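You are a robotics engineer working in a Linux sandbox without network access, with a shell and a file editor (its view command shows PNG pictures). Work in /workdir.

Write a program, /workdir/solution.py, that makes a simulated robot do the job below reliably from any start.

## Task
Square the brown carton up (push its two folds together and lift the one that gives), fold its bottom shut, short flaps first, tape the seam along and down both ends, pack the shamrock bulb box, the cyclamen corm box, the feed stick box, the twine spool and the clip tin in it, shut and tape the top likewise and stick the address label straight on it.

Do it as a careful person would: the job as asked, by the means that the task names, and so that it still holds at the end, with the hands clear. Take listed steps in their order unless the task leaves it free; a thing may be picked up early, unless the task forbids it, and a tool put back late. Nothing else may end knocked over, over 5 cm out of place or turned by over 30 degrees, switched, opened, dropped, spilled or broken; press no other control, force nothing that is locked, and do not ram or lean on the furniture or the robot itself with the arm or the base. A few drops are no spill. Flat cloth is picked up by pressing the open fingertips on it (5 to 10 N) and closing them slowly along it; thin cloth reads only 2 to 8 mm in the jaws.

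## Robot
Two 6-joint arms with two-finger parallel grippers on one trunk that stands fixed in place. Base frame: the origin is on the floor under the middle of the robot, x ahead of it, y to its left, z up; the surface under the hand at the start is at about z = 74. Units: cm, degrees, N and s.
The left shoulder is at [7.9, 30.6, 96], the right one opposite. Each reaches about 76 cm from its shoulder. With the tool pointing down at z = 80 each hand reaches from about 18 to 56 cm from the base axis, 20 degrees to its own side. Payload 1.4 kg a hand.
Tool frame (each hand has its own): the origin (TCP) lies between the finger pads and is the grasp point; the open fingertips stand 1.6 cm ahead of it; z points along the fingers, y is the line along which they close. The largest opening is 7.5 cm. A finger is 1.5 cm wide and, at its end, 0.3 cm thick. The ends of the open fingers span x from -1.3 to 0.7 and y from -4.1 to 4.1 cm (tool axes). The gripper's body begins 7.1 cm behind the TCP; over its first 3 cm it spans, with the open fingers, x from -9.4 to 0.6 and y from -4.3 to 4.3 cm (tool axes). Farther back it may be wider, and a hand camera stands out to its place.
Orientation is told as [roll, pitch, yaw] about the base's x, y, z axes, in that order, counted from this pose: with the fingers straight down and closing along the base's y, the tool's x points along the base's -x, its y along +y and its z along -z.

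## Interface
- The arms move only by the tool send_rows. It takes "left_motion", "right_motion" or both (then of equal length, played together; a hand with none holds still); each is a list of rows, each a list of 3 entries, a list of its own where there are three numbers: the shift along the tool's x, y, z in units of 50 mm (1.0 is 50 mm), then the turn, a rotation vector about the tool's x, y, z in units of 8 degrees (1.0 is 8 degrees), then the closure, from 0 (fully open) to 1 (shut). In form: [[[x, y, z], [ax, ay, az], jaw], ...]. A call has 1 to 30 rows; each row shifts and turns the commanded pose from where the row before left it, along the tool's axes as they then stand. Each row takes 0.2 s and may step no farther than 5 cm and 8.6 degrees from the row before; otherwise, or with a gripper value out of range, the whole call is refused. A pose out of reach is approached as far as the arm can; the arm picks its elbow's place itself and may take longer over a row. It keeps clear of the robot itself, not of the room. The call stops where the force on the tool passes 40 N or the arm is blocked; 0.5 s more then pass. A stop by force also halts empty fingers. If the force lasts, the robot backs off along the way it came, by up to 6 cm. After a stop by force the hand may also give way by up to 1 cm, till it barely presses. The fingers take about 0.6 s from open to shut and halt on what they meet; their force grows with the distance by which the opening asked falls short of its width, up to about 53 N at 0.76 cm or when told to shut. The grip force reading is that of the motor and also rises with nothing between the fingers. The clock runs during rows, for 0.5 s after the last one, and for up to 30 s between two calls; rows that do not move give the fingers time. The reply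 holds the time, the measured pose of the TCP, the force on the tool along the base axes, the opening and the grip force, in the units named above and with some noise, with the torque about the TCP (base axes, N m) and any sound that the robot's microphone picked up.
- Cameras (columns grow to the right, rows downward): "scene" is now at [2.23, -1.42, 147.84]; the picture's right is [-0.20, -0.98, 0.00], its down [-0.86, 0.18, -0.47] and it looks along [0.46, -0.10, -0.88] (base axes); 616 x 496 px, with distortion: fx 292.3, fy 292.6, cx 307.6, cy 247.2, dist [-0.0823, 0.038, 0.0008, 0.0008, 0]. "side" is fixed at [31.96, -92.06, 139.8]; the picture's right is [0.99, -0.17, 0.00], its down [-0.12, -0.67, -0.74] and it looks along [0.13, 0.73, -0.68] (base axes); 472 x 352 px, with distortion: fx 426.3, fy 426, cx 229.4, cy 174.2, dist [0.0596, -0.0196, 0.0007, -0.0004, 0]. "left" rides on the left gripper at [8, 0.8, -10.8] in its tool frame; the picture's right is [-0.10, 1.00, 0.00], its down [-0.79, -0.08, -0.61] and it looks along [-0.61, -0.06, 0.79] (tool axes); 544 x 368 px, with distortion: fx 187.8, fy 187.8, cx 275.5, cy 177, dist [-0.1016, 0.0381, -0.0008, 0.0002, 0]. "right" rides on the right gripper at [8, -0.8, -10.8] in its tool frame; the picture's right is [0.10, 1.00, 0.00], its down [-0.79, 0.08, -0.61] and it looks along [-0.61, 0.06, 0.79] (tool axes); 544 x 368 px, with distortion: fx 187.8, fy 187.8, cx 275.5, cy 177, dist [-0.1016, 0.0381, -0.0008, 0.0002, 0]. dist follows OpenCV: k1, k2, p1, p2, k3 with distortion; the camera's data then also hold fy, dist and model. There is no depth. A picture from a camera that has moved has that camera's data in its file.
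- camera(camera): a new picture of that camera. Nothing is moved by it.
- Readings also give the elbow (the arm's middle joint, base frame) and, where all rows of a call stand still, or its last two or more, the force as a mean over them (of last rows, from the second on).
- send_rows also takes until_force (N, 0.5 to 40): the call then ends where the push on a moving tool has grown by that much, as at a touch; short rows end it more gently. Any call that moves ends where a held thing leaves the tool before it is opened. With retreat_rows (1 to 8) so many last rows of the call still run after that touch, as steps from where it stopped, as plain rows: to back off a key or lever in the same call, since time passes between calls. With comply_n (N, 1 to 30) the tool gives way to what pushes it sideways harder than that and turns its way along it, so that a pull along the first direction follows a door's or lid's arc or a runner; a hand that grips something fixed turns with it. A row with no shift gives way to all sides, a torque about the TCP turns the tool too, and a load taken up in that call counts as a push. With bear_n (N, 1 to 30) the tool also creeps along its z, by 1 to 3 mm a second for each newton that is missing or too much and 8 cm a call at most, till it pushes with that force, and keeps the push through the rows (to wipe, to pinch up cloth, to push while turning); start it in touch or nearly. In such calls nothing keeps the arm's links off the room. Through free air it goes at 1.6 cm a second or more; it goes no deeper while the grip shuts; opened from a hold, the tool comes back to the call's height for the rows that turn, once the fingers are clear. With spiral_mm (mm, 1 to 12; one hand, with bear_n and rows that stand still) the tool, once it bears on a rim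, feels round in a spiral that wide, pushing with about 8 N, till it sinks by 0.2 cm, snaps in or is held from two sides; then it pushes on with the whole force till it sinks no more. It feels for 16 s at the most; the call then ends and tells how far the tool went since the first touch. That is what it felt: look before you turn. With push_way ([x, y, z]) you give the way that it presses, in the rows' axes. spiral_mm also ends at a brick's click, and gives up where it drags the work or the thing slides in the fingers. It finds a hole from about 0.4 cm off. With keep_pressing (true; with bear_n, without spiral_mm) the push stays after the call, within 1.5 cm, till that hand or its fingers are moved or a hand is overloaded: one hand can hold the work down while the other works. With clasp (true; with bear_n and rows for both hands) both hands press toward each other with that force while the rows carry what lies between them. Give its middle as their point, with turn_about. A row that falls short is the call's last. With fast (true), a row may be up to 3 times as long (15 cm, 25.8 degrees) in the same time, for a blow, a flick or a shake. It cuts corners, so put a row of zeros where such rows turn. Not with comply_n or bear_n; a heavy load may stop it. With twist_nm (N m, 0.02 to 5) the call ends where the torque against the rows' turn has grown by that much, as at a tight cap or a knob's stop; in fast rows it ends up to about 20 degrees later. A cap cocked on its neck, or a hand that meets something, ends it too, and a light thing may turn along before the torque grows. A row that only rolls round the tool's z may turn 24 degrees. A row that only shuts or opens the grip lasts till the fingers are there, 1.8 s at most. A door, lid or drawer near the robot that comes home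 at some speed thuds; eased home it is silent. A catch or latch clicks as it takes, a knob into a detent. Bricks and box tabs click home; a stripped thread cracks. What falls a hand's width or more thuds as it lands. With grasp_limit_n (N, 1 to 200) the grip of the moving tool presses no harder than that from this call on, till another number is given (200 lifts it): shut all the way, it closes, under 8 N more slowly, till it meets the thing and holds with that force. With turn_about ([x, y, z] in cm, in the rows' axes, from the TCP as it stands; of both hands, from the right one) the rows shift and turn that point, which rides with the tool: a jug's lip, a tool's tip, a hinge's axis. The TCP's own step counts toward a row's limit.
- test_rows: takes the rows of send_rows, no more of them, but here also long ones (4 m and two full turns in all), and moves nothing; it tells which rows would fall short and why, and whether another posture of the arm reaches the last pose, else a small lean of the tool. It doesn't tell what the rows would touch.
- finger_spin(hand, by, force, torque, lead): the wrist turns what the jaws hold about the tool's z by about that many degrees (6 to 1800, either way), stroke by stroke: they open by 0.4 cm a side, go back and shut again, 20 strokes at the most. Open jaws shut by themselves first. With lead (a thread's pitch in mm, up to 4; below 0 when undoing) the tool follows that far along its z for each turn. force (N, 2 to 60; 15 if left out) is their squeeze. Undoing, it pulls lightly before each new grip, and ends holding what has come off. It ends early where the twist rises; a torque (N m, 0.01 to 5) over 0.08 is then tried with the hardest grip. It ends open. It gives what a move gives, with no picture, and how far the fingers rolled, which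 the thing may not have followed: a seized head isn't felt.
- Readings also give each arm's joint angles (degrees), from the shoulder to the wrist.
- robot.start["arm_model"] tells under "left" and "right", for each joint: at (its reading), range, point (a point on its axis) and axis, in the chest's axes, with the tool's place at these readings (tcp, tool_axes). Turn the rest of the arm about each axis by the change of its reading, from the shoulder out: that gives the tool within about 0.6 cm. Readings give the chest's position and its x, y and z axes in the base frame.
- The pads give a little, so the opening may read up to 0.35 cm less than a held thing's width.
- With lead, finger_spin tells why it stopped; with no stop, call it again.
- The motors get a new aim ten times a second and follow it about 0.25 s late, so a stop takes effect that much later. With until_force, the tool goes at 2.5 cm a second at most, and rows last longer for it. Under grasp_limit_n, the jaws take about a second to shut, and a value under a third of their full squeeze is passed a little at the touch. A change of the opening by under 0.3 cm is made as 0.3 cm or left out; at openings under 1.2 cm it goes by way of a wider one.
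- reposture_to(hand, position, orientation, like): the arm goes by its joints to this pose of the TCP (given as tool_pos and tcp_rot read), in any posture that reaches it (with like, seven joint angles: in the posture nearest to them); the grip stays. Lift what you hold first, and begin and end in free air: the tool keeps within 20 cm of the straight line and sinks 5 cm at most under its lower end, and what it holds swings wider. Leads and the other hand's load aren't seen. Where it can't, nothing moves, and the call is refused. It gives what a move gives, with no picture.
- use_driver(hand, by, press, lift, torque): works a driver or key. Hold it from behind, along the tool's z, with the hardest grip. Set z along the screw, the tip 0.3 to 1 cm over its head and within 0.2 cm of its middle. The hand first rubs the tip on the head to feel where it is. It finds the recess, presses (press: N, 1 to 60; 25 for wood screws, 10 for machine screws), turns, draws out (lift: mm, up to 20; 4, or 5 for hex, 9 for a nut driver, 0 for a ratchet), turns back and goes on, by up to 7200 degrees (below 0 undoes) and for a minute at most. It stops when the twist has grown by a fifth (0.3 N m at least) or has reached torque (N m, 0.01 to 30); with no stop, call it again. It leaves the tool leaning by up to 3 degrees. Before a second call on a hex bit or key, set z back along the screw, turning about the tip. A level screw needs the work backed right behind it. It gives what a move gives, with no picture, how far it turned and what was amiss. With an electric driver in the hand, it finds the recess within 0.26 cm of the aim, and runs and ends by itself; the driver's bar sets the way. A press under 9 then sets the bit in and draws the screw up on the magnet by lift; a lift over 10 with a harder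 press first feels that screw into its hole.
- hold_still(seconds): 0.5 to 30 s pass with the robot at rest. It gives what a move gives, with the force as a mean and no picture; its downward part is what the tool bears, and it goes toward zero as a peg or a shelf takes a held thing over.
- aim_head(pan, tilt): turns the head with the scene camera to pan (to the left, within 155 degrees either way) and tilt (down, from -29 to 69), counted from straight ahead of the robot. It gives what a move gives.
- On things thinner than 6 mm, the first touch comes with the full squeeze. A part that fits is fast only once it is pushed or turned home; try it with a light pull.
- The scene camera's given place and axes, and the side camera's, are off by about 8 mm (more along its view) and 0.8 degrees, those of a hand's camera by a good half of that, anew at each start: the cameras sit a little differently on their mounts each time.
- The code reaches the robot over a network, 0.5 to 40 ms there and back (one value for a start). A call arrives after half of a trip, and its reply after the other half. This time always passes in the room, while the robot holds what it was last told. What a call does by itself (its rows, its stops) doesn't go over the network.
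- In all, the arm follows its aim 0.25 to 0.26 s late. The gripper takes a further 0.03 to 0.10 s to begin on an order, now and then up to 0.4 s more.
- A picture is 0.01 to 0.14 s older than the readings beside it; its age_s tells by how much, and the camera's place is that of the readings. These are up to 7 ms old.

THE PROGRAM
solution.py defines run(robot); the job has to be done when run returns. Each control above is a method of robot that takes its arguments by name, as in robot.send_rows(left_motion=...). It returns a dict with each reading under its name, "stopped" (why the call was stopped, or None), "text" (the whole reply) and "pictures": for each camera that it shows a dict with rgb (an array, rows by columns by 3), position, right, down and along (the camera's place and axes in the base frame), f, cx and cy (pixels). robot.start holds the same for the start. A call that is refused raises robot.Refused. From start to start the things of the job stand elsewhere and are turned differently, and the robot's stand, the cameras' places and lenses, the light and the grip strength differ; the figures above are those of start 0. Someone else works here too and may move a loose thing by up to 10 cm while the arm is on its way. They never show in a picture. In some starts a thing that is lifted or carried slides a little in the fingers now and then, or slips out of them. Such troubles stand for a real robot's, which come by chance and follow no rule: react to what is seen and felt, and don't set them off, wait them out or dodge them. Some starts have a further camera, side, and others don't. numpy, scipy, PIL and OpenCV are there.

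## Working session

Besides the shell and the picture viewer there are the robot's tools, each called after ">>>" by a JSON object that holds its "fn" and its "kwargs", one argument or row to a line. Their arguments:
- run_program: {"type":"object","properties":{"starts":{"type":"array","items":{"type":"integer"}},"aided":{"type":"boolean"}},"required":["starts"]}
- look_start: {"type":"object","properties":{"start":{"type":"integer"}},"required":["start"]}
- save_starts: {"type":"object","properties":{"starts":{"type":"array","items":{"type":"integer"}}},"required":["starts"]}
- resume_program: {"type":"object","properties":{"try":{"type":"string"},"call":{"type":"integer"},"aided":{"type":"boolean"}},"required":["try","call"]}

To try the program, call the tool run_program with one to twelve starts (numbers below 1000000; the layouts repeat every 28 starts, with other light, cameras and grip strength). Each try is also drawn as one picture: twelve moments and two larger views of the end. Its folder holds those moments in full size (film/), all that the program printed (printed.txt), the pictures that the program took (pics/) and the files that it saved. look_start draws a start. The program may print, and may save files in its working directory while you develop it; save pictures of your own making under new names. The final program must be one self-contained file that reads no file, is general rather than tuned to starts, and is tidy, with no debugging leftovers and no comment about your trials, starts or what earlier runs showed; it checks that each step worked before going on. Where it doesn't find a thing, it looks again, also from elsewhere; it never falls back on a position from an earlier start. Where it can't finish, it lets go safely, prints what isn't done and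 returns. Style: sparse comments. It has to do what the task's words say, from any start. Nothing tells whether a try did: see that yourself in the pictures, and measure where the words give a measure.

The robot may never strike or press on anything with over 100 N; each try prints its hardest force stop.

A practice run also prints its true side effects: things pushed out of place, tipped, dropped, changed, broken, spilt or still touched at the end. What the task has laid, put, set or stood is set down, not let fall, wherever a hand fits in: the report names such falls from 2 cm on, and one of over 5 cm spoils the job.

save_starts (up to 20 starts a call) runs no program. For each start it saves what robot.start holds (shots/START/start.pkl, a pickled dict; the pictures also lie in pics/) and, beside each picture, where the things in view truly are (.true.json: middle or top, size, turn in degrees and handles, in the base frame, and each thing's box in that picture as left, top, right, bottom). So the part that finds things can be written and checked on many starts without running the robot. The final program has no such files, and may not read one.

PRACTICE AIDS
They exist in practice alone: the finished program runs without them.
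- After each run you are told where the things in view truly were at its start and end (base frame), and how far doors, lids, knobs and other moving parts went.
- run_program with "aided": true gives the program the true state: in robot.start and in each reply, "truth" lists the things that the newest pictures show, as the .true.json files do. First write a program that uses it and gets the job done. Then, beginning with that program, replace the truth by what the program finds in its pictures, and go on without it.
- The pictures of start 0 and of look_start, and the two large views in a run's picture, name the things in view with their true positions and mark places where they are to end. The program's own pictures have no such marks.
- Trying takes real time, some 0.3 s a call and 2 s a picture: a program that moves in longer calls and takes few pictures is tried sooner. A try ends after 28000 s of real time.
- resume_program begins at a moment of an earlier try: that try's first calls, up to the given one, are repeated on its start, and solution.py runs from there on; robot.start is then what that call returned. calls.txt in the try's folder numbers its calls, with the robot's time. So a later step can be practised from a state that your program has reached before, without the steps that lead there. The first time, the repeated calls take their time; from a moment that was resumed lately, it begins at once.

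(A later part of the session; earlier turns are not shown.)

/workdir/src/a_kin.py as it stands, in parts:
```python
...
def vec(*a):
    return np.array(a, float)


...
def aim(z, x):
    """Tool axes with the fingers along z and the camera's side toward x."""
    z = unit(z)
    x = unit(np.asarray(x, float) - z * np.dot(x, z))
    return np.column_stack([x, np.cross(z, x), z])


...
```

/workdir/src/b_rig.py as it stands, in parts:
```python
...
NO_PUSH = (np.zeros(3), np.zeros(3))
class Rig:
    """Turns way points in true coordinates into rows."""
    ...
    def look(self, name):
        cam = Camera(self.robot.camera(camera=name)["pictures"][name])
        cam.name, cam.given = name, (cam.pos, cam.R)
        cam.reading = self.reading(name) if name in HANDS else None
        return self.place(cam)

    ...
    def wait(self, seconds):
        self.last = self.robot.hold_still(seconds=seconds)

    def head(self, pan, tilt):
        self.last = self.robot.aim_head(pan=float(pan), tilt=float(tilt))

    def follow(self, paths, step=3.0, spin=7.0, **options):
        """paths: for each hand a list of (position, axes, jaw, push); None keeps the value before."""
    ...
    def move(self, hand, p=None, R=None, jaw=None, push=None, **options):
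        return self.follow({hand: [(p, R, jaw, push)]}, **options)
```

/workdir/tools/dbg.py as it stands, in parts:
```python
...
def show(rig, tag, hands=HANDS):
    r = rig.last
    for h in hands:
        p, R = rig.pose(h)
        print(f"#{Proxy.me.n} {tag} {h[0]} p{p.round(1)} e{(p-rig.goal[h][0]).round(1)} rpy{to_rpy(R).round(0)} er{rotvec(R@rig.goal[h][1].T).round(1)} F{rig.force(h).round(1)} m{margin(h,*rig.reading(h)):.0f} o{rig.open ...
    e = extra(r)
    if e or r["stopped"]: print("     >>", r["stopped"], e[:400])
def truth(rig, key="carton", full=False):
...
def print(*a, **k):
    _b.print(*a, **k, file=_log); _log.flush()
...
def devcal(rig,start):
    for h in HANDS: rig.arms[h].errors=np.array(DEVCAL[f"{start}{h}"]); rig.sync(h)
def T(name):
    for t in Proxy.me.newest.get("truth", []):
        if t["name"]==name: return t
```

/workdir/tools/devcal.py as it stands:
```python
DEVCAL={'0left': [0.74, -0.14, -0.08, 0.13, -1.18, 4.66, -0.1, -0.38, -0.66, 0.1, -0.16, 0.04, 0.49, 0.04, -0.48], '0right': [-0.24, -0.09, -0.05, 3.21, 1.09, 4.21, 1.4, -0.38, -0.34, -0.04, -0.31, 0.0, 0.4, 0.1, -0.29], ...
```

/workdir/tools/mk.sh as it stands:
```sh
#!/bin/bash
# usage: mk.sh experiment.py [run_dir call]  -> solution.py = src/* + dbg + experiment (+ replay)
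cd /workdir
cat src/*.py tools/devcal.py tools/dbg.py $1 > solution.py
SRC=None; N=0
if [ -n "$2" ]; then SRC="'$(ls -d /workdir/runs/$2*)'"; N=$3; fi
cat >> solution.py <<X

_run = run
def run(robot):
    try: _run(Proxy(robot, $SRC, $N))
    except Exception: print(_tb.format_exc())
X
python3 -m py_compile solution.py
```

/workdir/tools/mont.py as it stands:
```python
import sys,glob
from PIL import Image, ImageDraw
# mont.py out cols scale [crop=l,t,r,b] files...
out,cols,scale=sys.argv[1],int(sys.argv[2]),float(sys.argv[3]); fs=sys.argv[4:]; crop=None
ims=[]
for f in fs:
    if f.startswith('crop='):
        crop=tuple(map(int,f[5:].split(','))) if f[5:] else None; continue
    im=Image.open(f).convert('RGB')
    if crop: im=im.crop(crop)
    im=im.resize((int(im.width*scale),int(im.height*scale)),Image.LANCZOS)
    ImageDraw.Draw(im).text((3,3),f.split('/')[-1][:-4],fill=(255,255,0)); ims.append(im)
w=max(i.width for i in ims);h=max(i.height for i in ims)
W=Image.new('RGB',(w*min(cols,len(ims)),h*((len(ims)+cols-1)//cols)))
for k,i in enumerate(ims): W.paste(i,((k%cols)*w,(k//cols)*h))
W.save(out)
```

View /workdir/v/a.png

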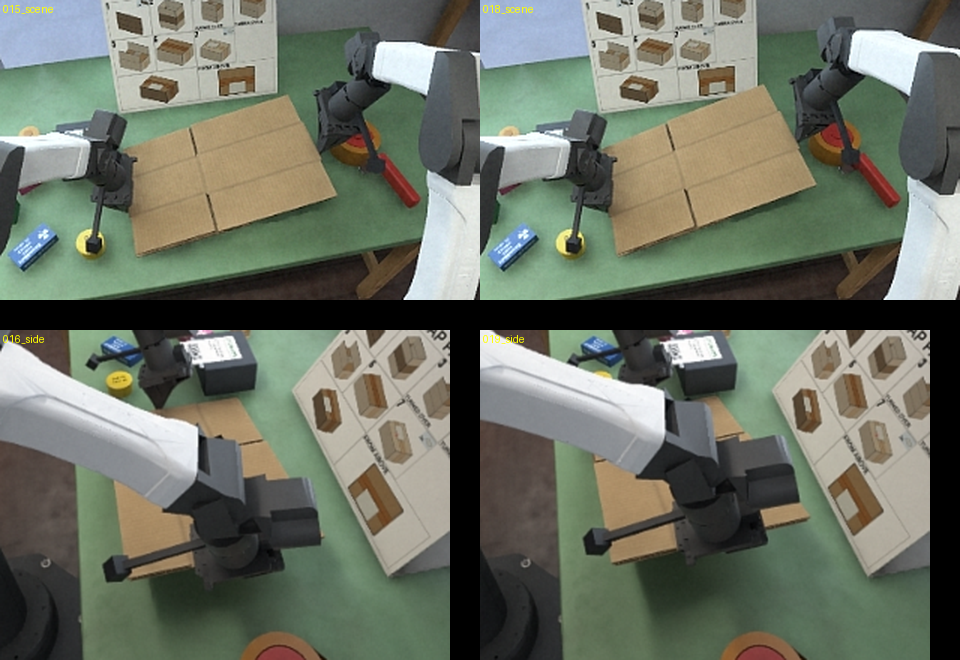

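```bash
cd /workdir; cat > exp/e7.py <<'E'
def run(robot):
    rig=Rig(robot); devcal(rig,4)
    t=T('brown carton inside'); a=np.radians(t['yaw']); ex=vec(np.cos(a),np.sin(a),0); ey=np.cross(Z,ex); o=vec(*t['top'][:2],74)+ey*4.5
    def pics(): rig.look('side'); truth(rig,'wall')
    rig.head(-10,52)
    RL=aim(ex*.3-Z+ey*.3,-ey-ex*.3); RR=aim(-ex*.8-Z+ey*.1,-ey)
    TIP=vec(0,0,1.6)
    def tip(s,z,R): return o+ex*s-ey*2+Z*z-R[:,2]*1.6
    rig.follow({'left':[(tip(-13.5,12,RL),RL,1)],'right':[(tip(30.5,12,RR),RR,1)]})
    rig.follow({'left':[(tip(-13.2,-.3,RL),RL,1)],'right':[(tip(30.5,.7,RR),RR,1)]},step=2);show(rig,'down')
    rig.follow({'left':[(tip(-12,-.3,RL),RL,1)],'right':[(tip(29,.8,RR),RR,1)]},step=.5);show(rig,'in');pics()
    for F in(5,10,15,20,25,30):
        rig.follow({'left':[(None,None,None,((ex-Z*.4)*F,TIP))]*3,'right':[(None,None,None,(-ex*F,TIP))]*3});show(rig,f'F{F}');pics()
    rig.look('scene')
E
tools/mk.sh exp/e7.py; cat > tools/last.sh <<'E'
#!/bin/bash
cd /workdir; d=$(ls -d runs/* | tail -1); echo $d; awk '/======== live/{n=NR} {a[NR]=$0} END{for(i=n+1;i<=NR;i++)print a[i]}' $d/log.txt
E
chmod +x tools/last.sh
```

```text
(no output)
```

>>> {"fn": "run_program", "kwargs": {
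  "starts": [4],
  "aided": true
}}

```text
start 4: the program ran to its end; ended at 16 s after 18 calls; force stops 0; side effects: parcel right is still touched; parcel back is still touched; parcel left is still touched; picture: runs/012_start4/film.png
truly, at the start (base frame, cm): brown carton middle [49.5, -6.5, 74.2], turned -90.0 degrees; shamrock bulb box middle [50.2, 33.1, 76.0], turned 86.0 degrees; brown carton inside top [45.0, -6.5, 82.8], turned -90.0 degrees; cyclamen corm box middle [58.4, 27.0, 76.0], turned 121.0 degrees; feed stick box middle [41.2, 25.3, 75.2], turned 130.0 degrees; twine spool middle [69.4, 27.5, 75.9], turned 145.0 degrees; clip tin middle [39.6, 13.8, 75.5], turned -174.0 degrees; address label middle [59.0, 14.0, 81.5], turned -90.0 degrees; brown carton front bottom flap middle [40.1, -6.5, 74.2], turned to 0.0 degrees (shut 90.0, open 0.0); brown carton left bottom flap middle [40.5, -3.0, 74.9], turned to 0.0 degrees (shut 90.0, open 0.0); brown carton back bottom flap middle [40.1, -23.5, 75.2], turned to 0.0 degrees (shut 90.0, open 0.0); brown carton left wall middle [49.5, -3.0, 74.9], turned to 2.0 degrees (shut 90.0, open 0.0); brown carton right bottom flap middle [40.5, -27.0, 74.5], turned to -0.0 degrees (shut 90.0, open 0.0); brown carton back wall middle [49.5, -23.5, 75.2], turned to 178.0 degrees (shut 90.0, open 0.0); spider plantlet middle [49.9, 73.3, 79.8], turned 90.0 degrees; brown carton right wall middle [49.5, -27.0, 74.5], turned to 2.0 degrees (shut 90.0, open 0.0)
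truly, at the end (base frame, cm): brown carton middle [49.5, -6.2, 74.2], turned -91.0 degrees; shamrock bulb box middle [50.2, 33.1, 76.0], turned 86.0 degrees; brown carton inside top [45.0, -6.1, 82.9], turned -91.0 degrees; cyclamen corm box middle [58.4, 27.0, 76.0], turned 121.0 degrees; feed stick box middle [41.2, 25.3, 75.2], turned 130.0 degrees; twine spool middle [69.4, 27.5, 75.9], turned 145.0 degrees; clip tin middle [39.6, 13.8, 75.5], turned -174.0 degrees; address label middle [59.0, 14.0, 81.5], turned -90.0 degrees; brown carton left wall middle [49.5, -2.6, 75.1], turned to 3.7 degrees (shut 90.0, open 0.0); brown carton right wall middle [49.3, -26.7, 74.7], turned to 3.7 degrees (shut 90.0, open 0.0); brown carton left bottom flap middle [40.5, -2.6, 75.1], turned to 0.0 degrees (shut 90.0, open 0.0); brown carton right bottom flap middle [40.3, -26.6, 74.7], turned to -0.0 degrees (shut 90.0, open 0.0); brown carton back wall middle [49.3, -23.1, 75.7], turned to 176.3 degrees (shut 90.0, open 0.0); red tape gun middle [50.4, -49.1, 76.9], turned 10.0 degrees; brown carton left top flap middle [58.5, -2.7, 75.1], turned to 0.0 degrees (shut 90.0, open 0.0); brown carton front bottom flap middle [40.1, -6.1, 74.2], turned to -0.0 degrees (shut 90.0, open 0.0)
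truly, parts that move: brown carton front bottom flap turns from 90 (shut) to 0 (open) degrees: 0 at the start, 0 to 0 on the way, -0 at the end; brown carton left bottom flap turns from 90 (shut) to 0 (open) degrees: 0 at the start, 0 to 0 on the way, 0 at the end; brown carton back bottom flap turns from 90 (shut) to 0 (open) degrees: 0 at the start, 0 to 0 on the way, 0 at the end; brown carton left wall turns from 90 (shut) to 0 (open) degrees: 2 at the start, 2 to 3.7 on the way, 3.7 at the end; brown carton right bottom flap turns from 90 (shut) to 0 (open) degrees: -0 at the start, -0 to -0 on the way, -0 at the end; brown carton back wall turns from 90 (shut) to 0 (open) degrees: 178 at the start, 176.3 to 178 on the way, 176.3 at the end; brown carton right wall turns from 90 (shut) to 0 (open) degrees: 2 at the start, 2 to 3.7 on the way, 3.7 at the end; brown carton right top flap turns from 90 (shut) to 0 (open) degrees: -0 at the start, -0 to -0 on the way, -0 at the end
```

```bash
cd /workdir; tools/last.sh
```

```text
runs/012_start4
#3 down l p[47.2  7.2 75.6] e[0.1 0.  0.4] rpy[-12. -20. -13.] er[-0.3 -0.3 -0.3] F[-2.8  2.6  4.8] m69 o0.0
#3 down r p[ 47.5 -37.9  76.9] e[0.1 0.1 0.9] rpy[39. -4. -3.] er[-0.2 -0.2 -0. ] F[-1.3  0.3  3.5] m21 o0.0
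#4 in l p[47.1  6.6 75.6] e[0.1 0.6 0.4] rpy[-12. -20. -12.] er[ 0.5 -0.   0.3] F[-0.6  1.7  1.7] m67 o0.0
#4 in r p[ 47.4 -36.5  76.3] e[-0.  -0.   0.2] rpy[39. -4. -3.] er[ 0.5 -0.3  0.1] F[ 0.8 -1.6  1.3] m24 o0.0
     T: C left wall=2; C back wall=178
#6 F5 l p[47.1  6.  75.7] e[0.  0.1 0.5] rpy[-12. -20. -12.] er[-0.3  0.   0. ] F[1.4 6.1 4.2] m67 o0.0
#6 F5 r p[ 47.3 -36.2  76.5] e[-0.1  0.3  0.4] rpy[40. -3. -3.] er[ 1.2  0.  -0. ] F[ 0.1 -5.   1.2] m24 o0.0
     T: C left wall=2; C back wall=178
#8 F10 l p[47.   5.9 75.7] e[-0.1 -0.1  0.5] rpy[-13. -20. -12.] er[-0.4  0.1 -0. ] F[-2.1 11.7  6.1] m67 o0.0
#8 F10 r p[ 47.2 -36.   76.7] e[-0.1  0.5  0.6] rpy[40. -3. -3.] er[ 1.4  0.1 -0.1] F[  2.6 -11.4   1. ] m24 o0.0
     T: C left wall=3; C back wall=177
#10 F15 l p[47.   5.6 75.7] e[-0.1 -0.3  0.5] rpy[-13. -20. -12.] er[-0.7  0.  -0.1] F[-3.2 16.6  8.4] m67 o0.0
#10 F15 r p[ 47.3 -35.8  76.8] e[-0.1  0.7  0.7] rpy[40. -3. -3.] er[ 1.7  0.4 -0.1] F[  0.4 -14.6   0.4] m23 o0.0
     T: C left wall=4; C back wall=176
#12 F20 l p[46.9  5.5 75.7] e[-0.1 -0.5  0.6] rpy[-13. -20. -12.] er[-0.9  0.   0.1] F[-2.8 21.4  8.6] m67 o0.0
#12 F20 r p[ 47.3 -35.6  76.8] e[-0.1  0.9  0.8] rpy[41. -3. -3.] er[ 1.9  0.3 -0.1] F[  1.7 -19.9   1. ] m23 o0.0
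     T: C left wall=4; C back wall=176
#14 F25 l p[46.9  5.3 75.7] e[-0.2 -0.7  0.6] rpy[-13. -20. -12.] er[-1.2  0.1 -0.1] F[-4.3 26.5 12.3] m67 o0.0
#14 F25 r p[ 47.2 -35.5  76.8] e[-0.2  1.   0.8] rpy[41. -3. -3.] er[ 2.1  0.3 -0. ] F[ -1.5 -23.6   0.4] m24 o0.0
     T: C left wall=4; C back wall=176
#16 F30 l p[46.9  5.1 75.7] e[-0.2 -0.8  0.6] rpy[-14. -20. -12.] er[-1.5  0.1 -0.1] F[-4.1 31.  14.6] m67 o0.0
#16 F30 r p[ 47.2 -35.3  76.9] e[-0.2  1.2  0.8] rpy[41. -3. -3.] er[ 2.3  0.4 -0. ] F[ -2.3 -27.8   1.2] m24 o0.0
     T: C left wall=4; C back wall=176
```

```bash
cd /workdir; python3 - <<'E'
s=open('exp/e7.py').read()
s=s.replace("for F in(5,10,15,20,25,30):","for F in(5,10,15):").replace("    rig.look('scene')\n","")
s+='''
    for ang,F in((8,15),(14,10),(25,5),(45,2),(60,2)):
        a=np.radians(ang)
        rig.follow({'left':[(None,None,None,((ex-Z*.4)*F,TIP))],'right':[(tip(12+17*np.cos(a),17*np.sin(a),RR),RR,1,(-ex*F,TIP))]},step=.5);show(rig,f'a{ang}');pics()
    rig.look('scene')
    rig.move('right',rig.goal['right'][0]+ex*12-Z*4,push=NO_PUSH,step=1);pics()
    rig.wait(5);pics();rig.wait(25);pics();rig.look('scene')
'''
open('exp/e7.py','w').write(s)
E
tools/mk.sh exp/e7.py 012 11
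```

```text
(no output)
```

>>> {"fn": "resume_program", "kwargs": {
  "try": "012_start4",
  "call": 11,
  "aided": true
}}

```text
start 4: the program ran to its end; ended at 57 s after 18 calls; force stops 0; side effects: none; picture: runs/013_start4/film.png
truly, at the start (base frame, cm): brown carton middle [49.5, -6.5, 74.2], turned -90.0 degrees; shamrock bulb box middle [50.2, 33.1, 76.0], turned 86.0 degrees; brown carton inside top [45.0, -6.5, 82.8], turned -90.0 degrees; cyclamen corm box middle [58.4, 27.0, 76.0], turned 121.0 degrees; feed stick box middle [41.2, 25.3, 75.2], turned 130.0 degrees; twine spool middle [69.4, 27.5, 75.9], turned 145.0 degrees; clip tin middle [39.6, 13.8, 75.5], turned -174.0 degrees; address label middle [59.0, 14.0, 81.5], turned -90.0 degrees; brown carton front bottom flap middle [40.1, -6.5, 74.2], turned to 0.0 degrees (shut 90.0, open 0.0); brown carton left bottom flap middle [40.5, -3.0, 74.9], turned to 0.0 degrees (shut 90.0, open 0.0); brown carton back bottom flap middle [40.1, -23.5, 75.2], turned to 0.0 degrees (shut 90.0, open 0.0); brown carton left wall middle [49.5, -3.0, 74.9], turned to 2.0 degrees (shut 90.0, open 0.0); brown carton right bottom flap middle [40.5, -27.0, 74.5], turned to -0.0 degrees (shut 90.0, open 0.0); brown carton back wall middle [49.5, -23.5, 75.2], turned to 178.0 degrees (shut 90.0, open 0.0); spider plantlet middle [49.9, 73.3, 79.8], turned 90.0 degrees; brown carton right wall middle [49.5, -27.0, 74.5], turned to 2.0 degrees (shut 90.0, open 0.0)
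truly, at the end (base frame, cm): brown carton middle [49.5, -7.2, 74.2], turned -91.0 degrees; shamrock bulb box middle [50.2, 33.1, 76.0], turned 86.0 degrees; brown carton inside top [45.0, -7.2, 82.8], turned -91.0 degrees; cyclamen corm box middle [58.4, 27.0, 76.0], turned 121.0 degrees; feed stick box middle [41.2, 25.3, 75.2], turned 130.0 degrees; twine spool middle [69.4, 27.5, 75.9], turned 145.0 degrees; clip tin middle [39.6, 13.8, 75.5], turned -174.0 degrees; address label middle [59.0, 14.0, 81.5], turned -90.0 degrees; brown carton left wall middle [49.5, -3.6, 76.0], turned to 9.6 degrees (shut 90.0, open 0.0); brown carton left bottom flap middle [40.5, -3.5, 76.0], turned to -0.0 degrees (shut 90.0, open 0.0); red tape gun middle [50.4, -49.1, 76.9], turned 10.0 degrees; brown carton left top flap middle [58.5, -3.7, 76.0], turned to 0.0 degrees (shut 90.0, open 0.0); brown carton front bottom flap middle [40.1, -7.1, 74.2], turned to 0.2 degrees (shut 90.0, open 0.0); brown carton right wall middle [49.3, -27.6, 75.6], turned to 9.6 degrees (shut 90.0, open 0.0); label feeder middle [61.6, 14.0, 77.7], turned -90.0 degrees; brown carton right bottom flap middle [40.3, -27.5, 75.6], turned to -0.1 degrees (shut 90.0, open 0.0)
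truly, parts that move: brown carton front bottom flap turns from 90 (shut) to 0 (open) degrees: 0 at the start, 0 to 0.2 on the way, 0.2 at the end; brown carton left bottom flap turns from 90 (shut) to 0 (open) degrees: 0 at the start, 0 to 0 on the way, -0 at the end; brown carton back bottom flap turns from 90 (shut) to 0 (open) degrees: 0 at the start, 0 to 0 on the way, 0 at the end; brown carton left wall turns from 90 (shut) to 0 (open) degrees: 2 at the start, 2 to 56.3 on the way, 9.6 at the end; brown carton right bottom flap turns from 90 (shut) to 0 (open) degrees: -0 at the start, -0.1 to -0 on the way, -0.1 at the end; brown carton back wall turns from 90 (shut) to 0 (open) degrees: 178 at the start, 123.7 to 178 on the way, 170.4 at the end; brown carton right wall turns from 90 (shut) to 0 (open) degrees: 2 at the start, 2 to 9.6 on the way, 9.6 at the end; brown carton right top flap turns from 90 (shut) to 0 (open) degrees: -0 at the start, -0 to -0 on the way, -0 at the end
```

```bash
cd /workdir; tools/last.sh
```

```text
runs/013_start4
     T: C left wall=4; C back wall=176
#12 a8 l p[47.   5.7 75.7] e[-0.1 -0.3  0.5] rpy[-13. -20. -12.] er[-0.7  0.  -0.1] F[-2.3 15.6  8.6] m67 o0.0
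#12 a8 r p[ 47.  -35.8  77.5] e[-0.3  0.6 -0.1] rpy[40. -3. -3.] er[ 1.7  0.6 -0.1] F[ -0.5 -14.7  -0.6] m22 o0.0
     T: C left wall=6; C back wall=174
#14 a14 l p[47.1  5.9 75.7] e[-0.  -0.1  0.5] rpy[-13. -20. -12.] er[-0.5  0.3  0.1] F[1.4 8.4 5.1] m67 o0.0
#14 a14 r p[ 46.8 -35.7  79.3] e[-0.6  0.3 -0.1] rpy[40. -2. -3.] er[ 1.7  1.5 -0.4] F[ -2.  -10.   -1.3] m19 o0.0
     T: C left wall=9; C back wall=171
#16 a25 l p[47.1  6.  75.7] e[0.  0.1 0.5] rpy[-12. -20. -12.] er[-0.2  0.2  0.4] F[3.4 2.8 4.1] m67 o0.0
#16 a25 r p[ 47.2 -35.5  81.9] e[-0.1 -0.6 -0.5] rpy[38. -3. -3.] er[-1.   0.1  0.1] F[-1.9 -5.  -1. ] m19 o0.0
     T: C left wall=9; C back wall=171
#18 a45 l p[47.1  6.2 75.6] e[0.1 0.3 0.5] rpy[-12. -20. -12.] er[0.1 0.1 0.6] F[-1.3  2.9  4.1] m67 o0.0
#18 a45 r p[ 47.9 -34.4  86.5] e[ 0.6 -2.8 -0.8] rpy[34. -6. -3.] er[-4.7 -2.2 -0.4] F[ 1.4 -9.2  0.6] m18 o0.0
     T: C left wall=9; C back wall=171
#20 a60 l p[47.1  6.2 75.7] e[0.1 0.3 0.5] rpy[-12. -20. -12.] er[-0.   0.2  0.6] F[-1.3  2.   2.8] m67 o0.0
#20 a60 r p[ 47.7 -28.8  89.9] e[ 0.3 -0.8 -0.1] rpy[38. -4. -3.] er[-1.2 -0.9 -0. ] F[ 1.2 -3.   2.2] m17 o0.0
     T: C left wall=56; C back wall=124
     T: C left wall=10; C back wall=170
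     T: C left wall=10; C back wall=170
     T: C left wall=10
```

```bash
cd /workdir; python3 - <<'E'
s=open('exp/e7.py').read()
s=s[:s.index("    rig.move('right',rig.goal['right'][0]+ex*12")]
s+='''
    RL2=aim(ex*.9-Z+ey*.35,-ey)
    rig.move('left',tip(-12,-.3,RL2)-ey*1,RL2,step=1,spin=3);show(rig,'relean');pics()
    def arc(a,r=16): return tip(12+r*np.cos(np.radians(a)),r*np.sin(np.radians(a)),RR)
    for top in(90,115):
        rig.follow({'right':[(arc(a),RR,1,NO_PUSH) for a in range(60,top+1,5)]},step=1);show(rig,f'a{top}');pics();rig.look('scene')
        rig.follow({'right':[(arc(a),RR,1,NO_PUSH) for a in range(top,20,-5)]},step=1.5);show(rig,f'back',['right']);pics();rig.wait(5);pics()
        rig.follow({'right':[(arc(a),RR,1,NO_PUSH) for a in range(25,60,5)]},step=1.5)
'''
open('exp/e7.py','w').write(s)
E
tools/mk.sh exp/e7.py 013 22
```

```text
(no output)
```

>>> {"fn": "resume_program", "kwargs": {
  "try": "013_start4",
  "call": 22,
  "aided": true
}}

```text
start 4: the program ran to its end; ended at 57 s after 18 calls; force stops 0; side effects: parcel right is still touched; parcel back is still touched; parcel left is still touched; picture: runs/014_start4/film.png
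truly, at the start (base frame, cm): brown carton middle [49.5, -6.5, 74.2], turned -90.0 degrees; shamrock bulb box middle [50.2, 33.1, 76.0], turned 86.0 degrees; brown carton inside top [45.0, -6.5, 82.8], turned -90.0 degrees; cyclamen corm box middle [58.4, 27.0, 76.0], turned 121.0 degrees; feed stick box middle [41.2, 25.3, 75.2], turned 130.0 degrees; twine spool middle [69.4, 27.5, 75.9], turned 145.0 degrees; clip tin middle [39.6, 13.8, 75.5], turned -174.0 degrees; address label middle [59.0, 14.0, 81.5], turned -90.0 degrees; brown carton front bottom flap middle [40.1, -6.5, 74.2], turned to 0.0 degrees (shut 90.0, open 0.0); brown carton left bottom flap middle [40.5, -3.0, 74.9], turned to 0.0 degrees (shut 90.0, open 0.0); brown carton back bottom flap middle [40.1, -23.5, 75.2], turned to 0.0 degrees (shut 90.0, open 0.0); brown carton left wall middle [49.5, -3.0, 74.9], turned to 2.0 degrees (shut 90.0, open 0.0); brown carton right bottom flap middle [40.5, -27.0, 74.5], turned to -0.0 degrees (shut 90.0, open 0.0); brown carton back wall middle [49.5, -23.5, 75.2], turned to 178.0 degrees (shut 90.0, open 0.0); spider plantlet middle [49.9, 73.3, 79.8], turned 90.0 degrees; brown carton right wall middle [49.5, -27.0, 74.5], turned to 2.0 degrees (shut 90.0, open 0.0)
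truly, at the end (base frame, cm): brown carton middle [49.6, -5.1, 74.2], turned -92.0 degrees; shamrock bulb box middle [50.2, 33.1, 76.0], turned 86.0 degrees; brown carton inside top [45.1, -4.9, 82.9], turned -92.0 degrees; cyclamen corm box middle [58.4, 27.0, 76.0], turned 121.0 degrees; feed stick box middle [41.2, 25.3, 75.2], turned 130.0 degrees; twine spool middle [69.4, 27.5, 75.9], turned 145.0 degrees; clip tin middle [39.6, 13.8, 75.5], turned -174.0 degrees; address label middle [59.0, 14.0, 81.5], turned -90.0 degrees; brown carton left wall middle [49.8, 0.8, 80.3], turned to 42.7 degrees (shut 90.0, open 0.0); brown carton left bottom flap middle [40.8, 1.1, 80.3], turned to 0.0 degrees (shut 90.0, open 0.0); brown carton right wall middle [49.0, -23.5, 80.2], turned to 42.7 degrees (shut 90.0, open 0.0); brown carton left top flap middle [58.8, 0.5, 80.3], turned to -0.0 degrees (shut 90.0, open 0.0); brown carton right bottom flap middle [40.0, -23.2, 80.2], turned to -0.0 degrees (shut 90.0, open 0.0); brown carton back wall middle [49.2, -17.5, 86.2], turned to 137.4 degrees (shut 90.0, open 0.0); brown carton front bottom flap middle [40.2, -4.8, 74.3], turned to 0.5 degrees (shut 90.0, open 0.0); brown carton back bottom flap middle [39.8, -17.2, 86.2], turned to 0.0 degrees (shut 90.0, open 0.0)
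truly, parts that move: brown carton front bottom flap turns from 90 (shut) to 0 (open) degrees: 0 at the start, 0 to 0.5 on the way, 0.5 at the end; brown carton left bottom flap turns from 90 (shut) to 0 (open) degrees: 0 at the start, 0 to 0 on the way, 0 at the end; brown carton back bottom flap turns from 90 (shut) to 0 (open) degrees: 0 at the start, 0 to 0 on the way, 0 at the end; brown carton left wall turns from 90 (shut) to 0 (open) degrees: 2 at the start, 2 to 134.2 on the way, 42.7 at the end; brown carton right bottom flap turns from 90 (shut) to 0 (open) degrees: -0 at the start, -0 to -0 on the way, -0 at the end; brown carton back wall turns from 90 (shut) to 0 (open) degrees: 178 at the start, 45.8 to 178 on the way, 137.4 at the end; brown carton right wall turns from 90 (shut) to 0 (open) degrees: 2 at the start, 2 to 134.2 on the way, 42.7 at the end; brown carton left top flap turns from 90 (shut) to 0 (open) degrees: 0 at the start, 0 to 0 on the way, -0 at the end
```

```bash
cd /workdir; tools/last.sh; ls runs/014*/pics/*.png
```

```text
runs/014_start4
#23 relean l p[47.5  4.8 77.3] e[ 1.4 -1.7  2.5] rpy[-46. -18.   6.] er[-2.1 -7.6 -4.9] F[-0.9 -1.3  7.6] m49 o0.0
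#23 relean r p[ 47.6 -28.7  90.9] e[ 0.2 -0.7  1. ] rpy[39. -5. -3.] er[ 0.3 -1.4 -0.6] F[-0.7 -5.1  5.2] m16 o0.0
     T: C left wall=71; C right wall=71; C back wall=109
#25 a90 l p[47.5  4.7 77.4] e[ 1.4 -1.8  2.6] rpy[-47. -17.   7.] er[-2.7 -6.9 -4.2] F[-1.3 -0.8  6.7] m49 o0.0
#25 a90 r p[ 47.6 -19.4  92.7] e[0.2 0.1 1.4] rpy[40. -4. -3.] er[ 1.5 -0.7 -0.5] F[ 1.3 -0.4  4.4] m26 o0.0
     T: C left wall=104; C right wall=104; C back wall=76
#28 back r p[ 47.3 -36.6  82.5] e[-0.1 -2.6  0.5] rpy[34. -5. -3.] er[-4.4 -0.9 -0.6] F[-5.  -3.5  4. ] m21 o0.0
     T: C left wall=32; C right wall=32; C back wall=148
     T: C left wall=32; C right wall=32; C back wall=148
#33 a115 l p[47.4  4.7 77.6] e[ 1.3 -1.8  2.8] rpy[-47. -16.   7.] er[-3.5 -5.9 -3.5] F[-3.2 -0.2  7.5] m48 o0.0
#33 a115 r p[ 47.3 -13.4  90.3] e[-0.1 -0.7  0.5] rpy[38. -4. -3.] er[-0.4 -0.1 -0.3] F[-2.  -1.7  1.1] m36 o0.0
     T: C left wall=134; C right wall=134; C back wall=46
#36 back r p[ 47.1 -33.8  82.5] e[-0.2  0.2  0.5] rpy[39. -3. -3.] er[-0.2  0.5 -0.2] F[-6.4  2.6  1.5] m20 o0.0
     T: C left wall=25; C right wall=25; C back wall=155
     T: C left wall=25; C right wall=25; C back wall=155
runs/014_start4/pics/028_scene.png
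runs/014_start4/pics/030_side.png
runs/014_start4/pics/033_side.png
runs/014_start4/pics/034_scene.png
runs/014_start4/pics/036_side.png
runs/014_start4/pics/039_side.png
runs/014_start4/pics/043_side.png
runs/014_start4/pics/044_scene.png
runs/014_start4/pics/046_side.png
runs/014_start4/pics/049_side.png
```

```bash
cd /workdir; R=runs/014_start4/pics; python3 tools/mont.py v/a.png 3 1.2 crop=180,130,500,350 $R/034_scene.png $R/044_scene.png crop=100,90,420,350 $R/030_side.png $R/036_side.png $R/043_side.png $R/049_side.png
```

```text
(no output)
```

View /workdir/v/a.png

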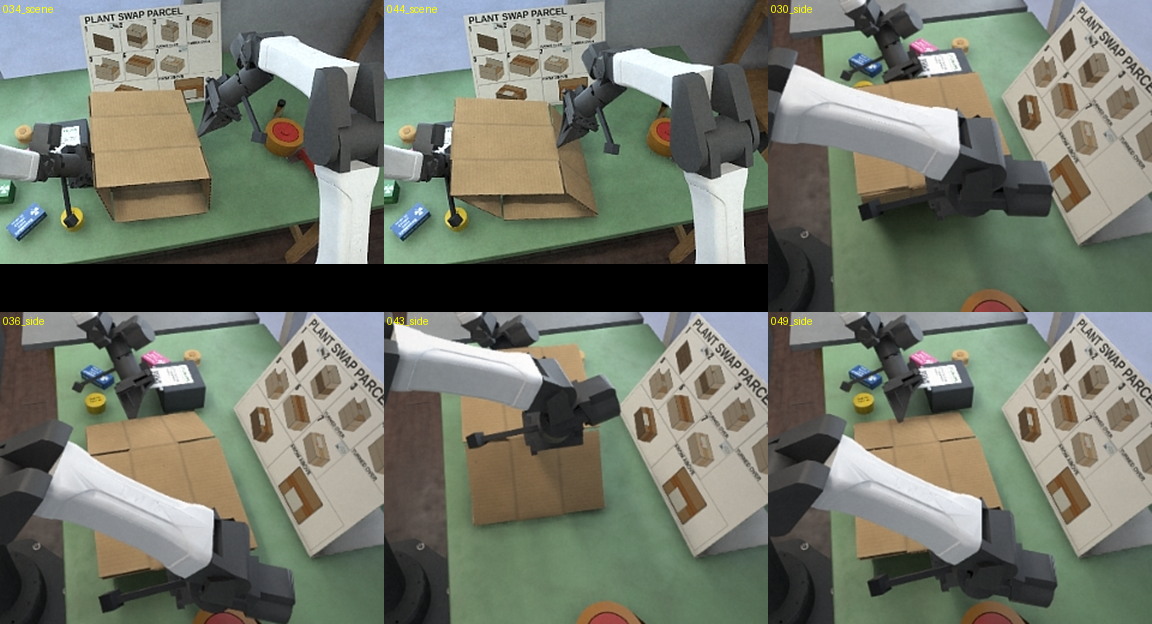

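```bash
cd /workdir; python3 - <<'E'
s=open('exp/e7.py').read()
s=s[:s.index("    for top in(90,115):")]
s+='''
    for top in(90,115):
        rig.follow({'right':[(arc(a),RR,1,NO_PUSH) for a in range(60,top+1,5)]},step=1);show(rig,f'a{top}');pics();rig.look('scene')
        if top==115: break
        rig.follow({'right':[(arc(a),RR,1,NO_PUSH) for a in range(top,20,-5)]},step=1.5);show(rig,f'back',['right']);pics();rig.wait(5);pics()
        rig.follow({'right':[(arc(a),RR,1,NO_PUSH) for a in range(25,60,5)]},step=1.5)
    rig.wait(25);pics()
    for a in(100,85,70,55,40,25,10):
        rig.move('right',arc(a,17),step=1);print(a);pics()
    rig.move('right',arc(5,21),step=1);pics()
'''
open('exp/e7.py','w').write(s)
E
tools/mk.sh exp/e7.py 014 35
```

```text
(no output)
```

>>> {"fn": "resume_program", "kwargs": {
  "try": "014_start4",
  "call": 35,
  "aided": true
}}

```text
start 4: the program ran to its end; ended at 83 s after 18 calls; force stops 0; side effects: sp label is still touched; sp gun is still touched; picture: runs/015_start4/film.png
truly, at the start (base frame, cm): brown carton middle [49.5, -6.5, 74.2], turned -90.0 degrees; shamrock bulb box middle [50.2, 33.1, 76.0], turned 86.0 degrees; brown carton inside top [45.0, -6.5, 82.8], turned -90.0 degrees; cyclamen corm box middle [58.4, 27.0, 76.0], turned 121.0 degrees; feed stick box middle [41.2, 25.3, 75.2], turned 130.0 degrees; twine spool middle [69.4, 27.5, 75.9], turned 145.0 degrees; clip tin middle [39.6, 13.8, 75.5], turned -174.0 degrees; address label middle [59.0, 14.0, 81.5], turned -90.0 degrees; brown carton front bottom flap middle [40.1, -6.5, 74.2], turned to 0.0 degrees (shut 90.0, open 0.0); brown carton left bottom flap middle [40.5, -3.0, 74.9], turned to 0.0 degrees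 (shut 90.0, open 0.0); brown carton back bottom flap middle [40.1, -23.5, 75.2], turned to 0.0 degrees (shut 90.0, open 0.0); brown carton left wall middle [49.5, -3.0, 74.9], turned to 2.0 degrees (shut 90.0, open 0.0); brown carton right bottom flap middle [40.5, -27.0, 74.5], turned to -0.0 degrees (shut 90.0, open 0.0); brown carton back wall middle [49.5, -23.5, 75.2], turned to 178.0 degrees (shut 90.0, open 0.0); spider plantlet middle [49.9, 73.3, 79.8], turned 90.0 degrees; brown carton right wall middle [49.5, -27.0, 74.5], turned to 2.0 degrees (shut 90.0, open 0.0)
truly, at the end (base frame, cm): brown carton middle [49.3, -6.1, 74.2], turned -91.0 degrees; shamrock bulb box middle [50.2, 33.1, 76.0], turned 86.0 degrees; brown carton inside top [44.8, -6.0, 82.8], turned -91.0 degrees; cyclamen corm box middle [58.4, 27.0, 76.0], turned 121.0 degrees; feed stick box middle [41.2, 25.3, 75.2], turned 130.0 degrees; twine spool middle [69.4, 27.5, 75.9], turned 145.0 degrees; clip tin middle [39.6, 13.8, 75.5], turned -174.0 degrees; address label middle [59.0, 14.0, 81.5], turned -90.0 degrees; brown carton left wall middle [49.4, -1.7, 78.2], turned to 25.6 degrees (shut 90.0, open 0.0); brown carton left bottom flap middle [40.4, -1.4, 78.2], turned to 0.1 degrees (shut 90.0, open 0.0); red tape gun middle [50.4, -49.4, 76.9], turned 10.0 degrees; brown carton left top flap middle [58.4, -1.9, 78.2], turned to 0.0 degrees (shut 90.0, open 0.0); brown carton front bottom flap middle [39.9, -5.9, 74.2], turned to 0.5 degrees (shut 90.0, open 0.0); brown carton right wall middle [48.8, -25.8, 77.9], turned to 25.6 degrees (shut 90.0, open 0.0); brown carton right bottom flap middle [39.8, -25.6, 77.9], turned to 0.0 degrees (shut 90.0, open 0.0); brown carton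 front top flap middle [58.7, -6.3, 74.2], turned to 0.1 degrees (shut 90.0, open 0.0)
truly, parts that move: brown carton front bottom flap turns from 90 (shut) to 0 (open) degrees: 0 at the start, 0 to 0.5 on the way, 0.5 at the end; brown carton left bottom flap turns from 90 (shut) to 0 (open) degrees: 0 at the start, 0 to 0.1 on the way, 0.1 at the end; brown carton back bottom flap turns from 90 (shut) to 0 (open) degrees: 0 at the start, 0 to 0 on the way, 0 at the end; brown carton left wall turns from 90 (shut) to 0 (open) degrees: 2 at the start, 2 to 134.8 on the way, 25.6 at the end; brown carton right bottom flap turns from 90 (shut) to 0 (open) degrees: -0 at the start, -0 to -0 on the way, 0 at the end; brown carton back wall turns from 90 (shut) to 0 (open) degrees: 178 at the start, 45.2 to 178 on the way, 166.2 at the end; brown carton right wall turns from 90 (shut) to 0 (open) degrees: 2 at the start, 2 to 134.8 on the way, 25.6 at the end; brown carton left top flap turns from 90 (shut) to 0 (open) degrees: -0 at the start, -0 to -0 on the way, 0 at the end
```

```bash
cd /workdir; tools/last.sh | tr '\n' ' '
```

```text
runs/015_start4      T: C left wall=135; C right wall=135; C back wall=45 100      T: C left wall=114; C right wall=114; C back wall=66 85      T: C left wall=100; C right wall=100; C back wall=80 70      T: C left wall=86; C right wall=86; C back wall=94 55      T: C left wall=70; C right wall=70; C back wall=110 40      T: C left wall=42; C right wall=42; C back wall=138 25      T: C left wall=27; C right wall=27; C back wall=153 10      T: C left wall=14; C right wall=14; C back wall=166      T: C left wall=26; C right wall=26 
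```

```bash
cd /workdir; python3 - <<'E'
s=open('exp/e7.py').read()
s=s[:s.index("    rig.move('left',tip(-12,-.3,RL2)")]
s+='''
    def arc(a,r=16): return tip(12+r*np.cos(np.radians(a)),r*np.sin(np.radians(a)),RR)
    def pics(): rig.look('scene'); truth(rig,'')
    def pics(): rig.look('scene'); truth(rig)
    def P(s,t,z,R): return o+ex*s+ey*t+Z*z-R[:,2]*1.6
    rig.follow({'left':[(P(-13,-3,1,RL),RL,1,NO_PUSH),(P(-18,-5,8,RL),),(P(-20,-5,22,RL),),(P(-7,0,22,RL),)]})
    rig.follow({'right':[(arc(a),RR,1,NO_PUSH) for a in range(60,76,5)]},step=1);show(rig,'sq');pics()
    rig.follow({'left':[(P(-7,0,17.3,RL),),(None,None,None,(-Z*8,TIP)),()]},step=1);show(rig,'press')
    R2=aim(-Z+ey*.3,-ey)
    rig.follow({'right':[(P(22,-6,16,RR),),(P(18,-12,13,R2),R2),(P(14,-12.5,12,R2),)]});pics()
    for top in(45,90,120):
        rig.follow({'right':[(P(12.5-7.5*np.sin(np.radians(a)),-5.5-7.5*np.cos(np.radians(a)),12,R2),) for a in range(0,top+1,15)]},step=1);show(rig,f'f{top}');pics()
        rig.follow({'right':[(P(12.5-7.5*np.sin(np.radians(a)),-5.5-7.5*np.cos(np.radians(a)),12,R2),) for a in range(top,-20,-15)]},step=2);pics()
'''
open('exp/e8.py','w').write(s)
E
tools/mk.sh exp/e8.py 013 22
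```

```text
(no output)
```

>>> {"fn": "resume_program", "kwargs": {
  "try": "013_start4",
  "call": 22,
  "aided": true
}}

```text
start 4: the program ran to its end; ended at 49 s after 18 calls; force stops 0; side effects: none; picture: runs/016_start4/film.png
truly, at the start (base frame, cm): brown carton middle [49.5, -6.5, 74.2], turned -90.0 degrees; shamrock bulb box middle [50.2, 33.1, 76.0], turned 86.0 degrees; brown carton inside top [45.0, -6.5, 82.8], turned -90.0 degrees; cyclamen corm box middle [58.4, 27.0, 76.0], turned 121.0 degrees; feed stick box middle [41.2, 25.3, 75.2], turned 130.0 degrees; twine spool middle [69.4, 27.5, 75.9], turned 145.0 degrees; clip tin middle [39.6, 13.8, 75.5], turned -174.0 degrees; address label middle [59.0, 14.0, 81.5], turned -90.0 degrees; brown carton front bottom flap middle [40.1, -6.5, 74.2], turned to 0.0 degrees (shut 90.0, open 0.0); brown carton left bottom flap middle [40.5, -3.0, 74.9], turned to 0.0 degrees (shut 90.0, open 0.0); brown carton back bottom flap middle [40.1, -23.5, 75.2], turned to 0.0 degrees (shut 90.0, open 0.0); brown carton left wall middle [49.5, -3.0, 74.9], turned to 2.0 degrees (shut 90.0, open 0.0); brown carton right bottom flap middle [40.5, -27.0, 74.5], turned to -0.0 degrees (shut 90.0, open 0.0); brown carton back wall middle [49.5, -23.5, 75.2], turned to 178.0 degrees (shut 90.0, open 0.0); spider plantlet middle [49.9, 73.3, 79.8], turned 90.0 degrees; brown carton right wall middle [49.5, -27.0, 74.5], turned to 2.0 degrees (shut 90.0, open 0.0)
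truly, at the end (base frame, cm): brown carton middle [47.4, -3.4, 74.2], turned -94.0 degrees; shamrock bulb box middle [50.2, 33.1, 76.0], turned 86.0 degrees; brown carton inside top [42.9, -3.1, 82.9], turned -94.0 degrees; cyclamen corm box middle [58.4, 27.0, 76.0], turned 121.0 degrees; feed stick box middle [41.2, 25.3, 75.2], turned 130.0 degrees; twine spool middle [69.4, 27.5, 75.9], turned 145.0 degrees; clip tin middle [39.6, 13.8, 75.5], turned -174.0 degrees; address label middle [59.0, 14.0, 81.5], turned -90.0 degrees; brown carton back bottom flap middle [36.9, -19.1, 78.8], turned to 0.0 degrees (shut 90.0, open 0.0); brown carton right bottom flap middle [37.0, -23.0, 76.3], turned to -0.0 degrees (shut 90.0, open 0.0); brown carton left wall middle [47.7, 0.4, 76.7], turned to 14.3 degrees (shut 90.0, open 0.0); brown carton back wall middle [46.2, -19.8, 78.8], turned to 165.7 degrees (shut 90.0, open 0.0); brown carton left bottom flap middle [38.7, 1.1, 76.7], turned to 0.0 degrees (shut 90.0, open 0.0); brown carton left top flap middle [56.6, -0.2, 76.6], turned to 0.7 degrees (shut 90.0, open 0.0); brown carton front top flap middle [56.7, -4.0, 74.2], turned to 0.2 degrees (shut 90.0, open 0.0); brown carton front bottom flap middle [38.0, -2.7, 74.2], turned to -0.0 degrees (shut 90.0, open 0.0)
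truly, parts that move: brown carton front bottom flap turns from 90 (shut) to 0 (open) degrees: 0 at the start, 0 to 0 on the way, -0 at the end; brown carton left bottom flap turns from 90 (shut) to 0 (open) degrees: 0 at the start, 0 to 0 on the way, 0 at the end; brown carton back bottom flap turns from 90 (shut) to 0 (open) degrees: 0 at the start, 0 to 0 on the way, 0 at the end; brown carton left wall turns from 90 (shut) to 0 (open) degrees: 2 at the start, 2 to 63.5 on the way, 14.3 at the end; brown carton right bottom flap turns from 90 (shut) to 0 (open) degrees: -0 at the start, -0 to -0 on the way, -0 at the end; brown carton back wall turns from 90 (shut) to 0 (open) degrees: 178 at the start, 116.5 to 178 on the way, 165.7 at the end; brown carton right wall turns from 90 (shut) to 0 (open) degrees: 2 at the start, 2 to 63.5 on the way, 14.3 at the end; brown carton left top flap turns from 90 (shut) to 0 (open) degrees: -0 at the start, -0 to 3.7 on the way, 0.7 at the end
```

```bash
cd /workdir; tools/last.sh; R=$(ls -d runs/* | tail -1)/pics; python3 tools/mont.py v/a.png 4 1 crop=180,130,500,370 $R/*scene.png
```

```text
runs/016_start4
#24 sq l p[49.4  1.1 97.8] e[0.3 0.1 0.3] rpy[-13. -20. -13.] er[-0.6 -0.5 -0.1] F[-1.1  1.6 -0.6] m4 o0.0
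#24 sq r p[ 47.  -24.9  90.9] e[-0.4 -1.2  0.2] rpy[37. -3. -3.] er[-1.7  1.  -0.6] F[ 1.  -4.4  3.4] m20 o0.0
     T: C@[48.4, -4.2, 74.2] y-89.0 t0; C inside@[44.0, -4.3, 82.9] y-89.0 tNone; C right wall=64; C right-B=-0; C back wall=116; C right-T=-0; C back-B=0; C left wall=64; C back-T=-0; C left-T=4
#26 press l p[47.6  2.3 89.6] e[-1.4  1.4 -3.2] rpy[ -9. -14. -13.] er[4.3 5.2 0.1] F[-0.1 -0.5  0.9] m27 o0.0
#26 press r p[ 47.  -24.9  90.9] e[-0.4 -1.2  0.2] rpy[37. -3. -3.] er[-1.7  1.  -0.6] F[ 0.1 -3.5  2.9] m20 o0.0
     T: C@[47.4, -3.4, 74.2] y-94.0 t0; C inside@[42.9, -3.1, 82.9] y-94.0 tNone; C back-B=0; C right-B=-0; C left wall=14; C back wall=166; C right wall=14; C left-T=1; C left-B=0; C front-T=0
#29 f45 l p[47.6  2.3 89.5] e[-1.5  1.4 -3.3] rpy[ -9. -14. -13.] er[4.4 5.3 0. ] F[ 0.5 -0.6  0.8] m27 o0.0
#29 f45 r p[ 38.2 -13.8  87.5] e[-0.  -0.1 -0. ] rpy[  0. -17.  -0.] er[ 0.3 -0.2  0.1] F[-2.4 -1.8 -0.2] m48 o0.0
     T: C@[47.4, -3.4, 74.2] y-94.0 t0; C inside@[42.9, -3.1, 82.9] y-94.0 tNone; C back-B=0; C left wall=14; C back wall=166; C right-B=-0; C left-T=1; C left-B=0; C right wall=14; C front-B=-0
     T: C@[47.4, -3.4, 74.2] y-94.0 t0; C inside@[42.9, -3.1, 82.9] y-94.0 tNone; C back-B=0; C right-B=-0; C left wall=14; C back wall=166; C right wall=14; C left-B=0; C left-T=1; C front-T=0
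#33 f90 l p[47.6  2.3 89.4] e[-1.5  1.4 -3.3] rpy[ -9. -14. -13.] er[4.4 5.3 0. ] F[1.  0.1 0.1] m27 o0.0
#33 f90 r p[ 43.4 -11.4  87.7] e[-0.2  0.1  0.2] rpy[  0. -17.  -0.] er[ 0.2 -0.3 -0. ] F[-3.6 -1.1 -1. ] m42 o0.0
     T: C@[47.4, -3.4, 74.2] y-94.0 t0; C inside@[42.9, -3.1, 82.9] y-94.0 tNone; C back wall=166; C left wall=14; C back-B=0; C left-B=0; C left-T=1; C front-B=-0; C right wall=14; C right-B=-0
     T: C@[47.4, -3.4, 74.2] y-94.0 t0; C inside@[42.9, -3.1, 82.9] y-94.0 tNone; C back-B=0; C right-B=-0; C left wall=14; C back wall=166; C right wall=14; C left-B=0; C left-T=1; C front-T=0
#37 f120 l p[47.5  2.3 89.4] e[-1.5  1.4 -3.3] rpy[ -9. -13. -13.] er[4.4 5.4 0. ] F[ 0.3  0.4 -0.1] m27 o0.0
#37 f120 r p[ 47.2 -12.5  87.7] e[-0.1 -0.   0.1] rpy[ -0. -17.  -0.] er[-0.2 -0.4 -0.2] F[-4.8 -1.7 -0.6] m39 o0.0
     T: C@[47.4, -3.4, 74.2] y-94.0 t0; C inside@[42.9, -3.1, 82.9] y-94.0 tNone; C back wall=166; C left wall=14; C back-T=0; C back-B=0; C left-B=0; C left-T=1; C right wall=14; C right-T=-0
     T: C@[47.4, -3.4, 74.2] y-94.0 t0; C inside@[42.9, -3.1, 82.9] y-94.0 tNone; C back-B=0; C right-B=-0; C left wall=14; C back wall=166; C right wall=14; C left-B=0; C left-T=1; C front-T=0
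```

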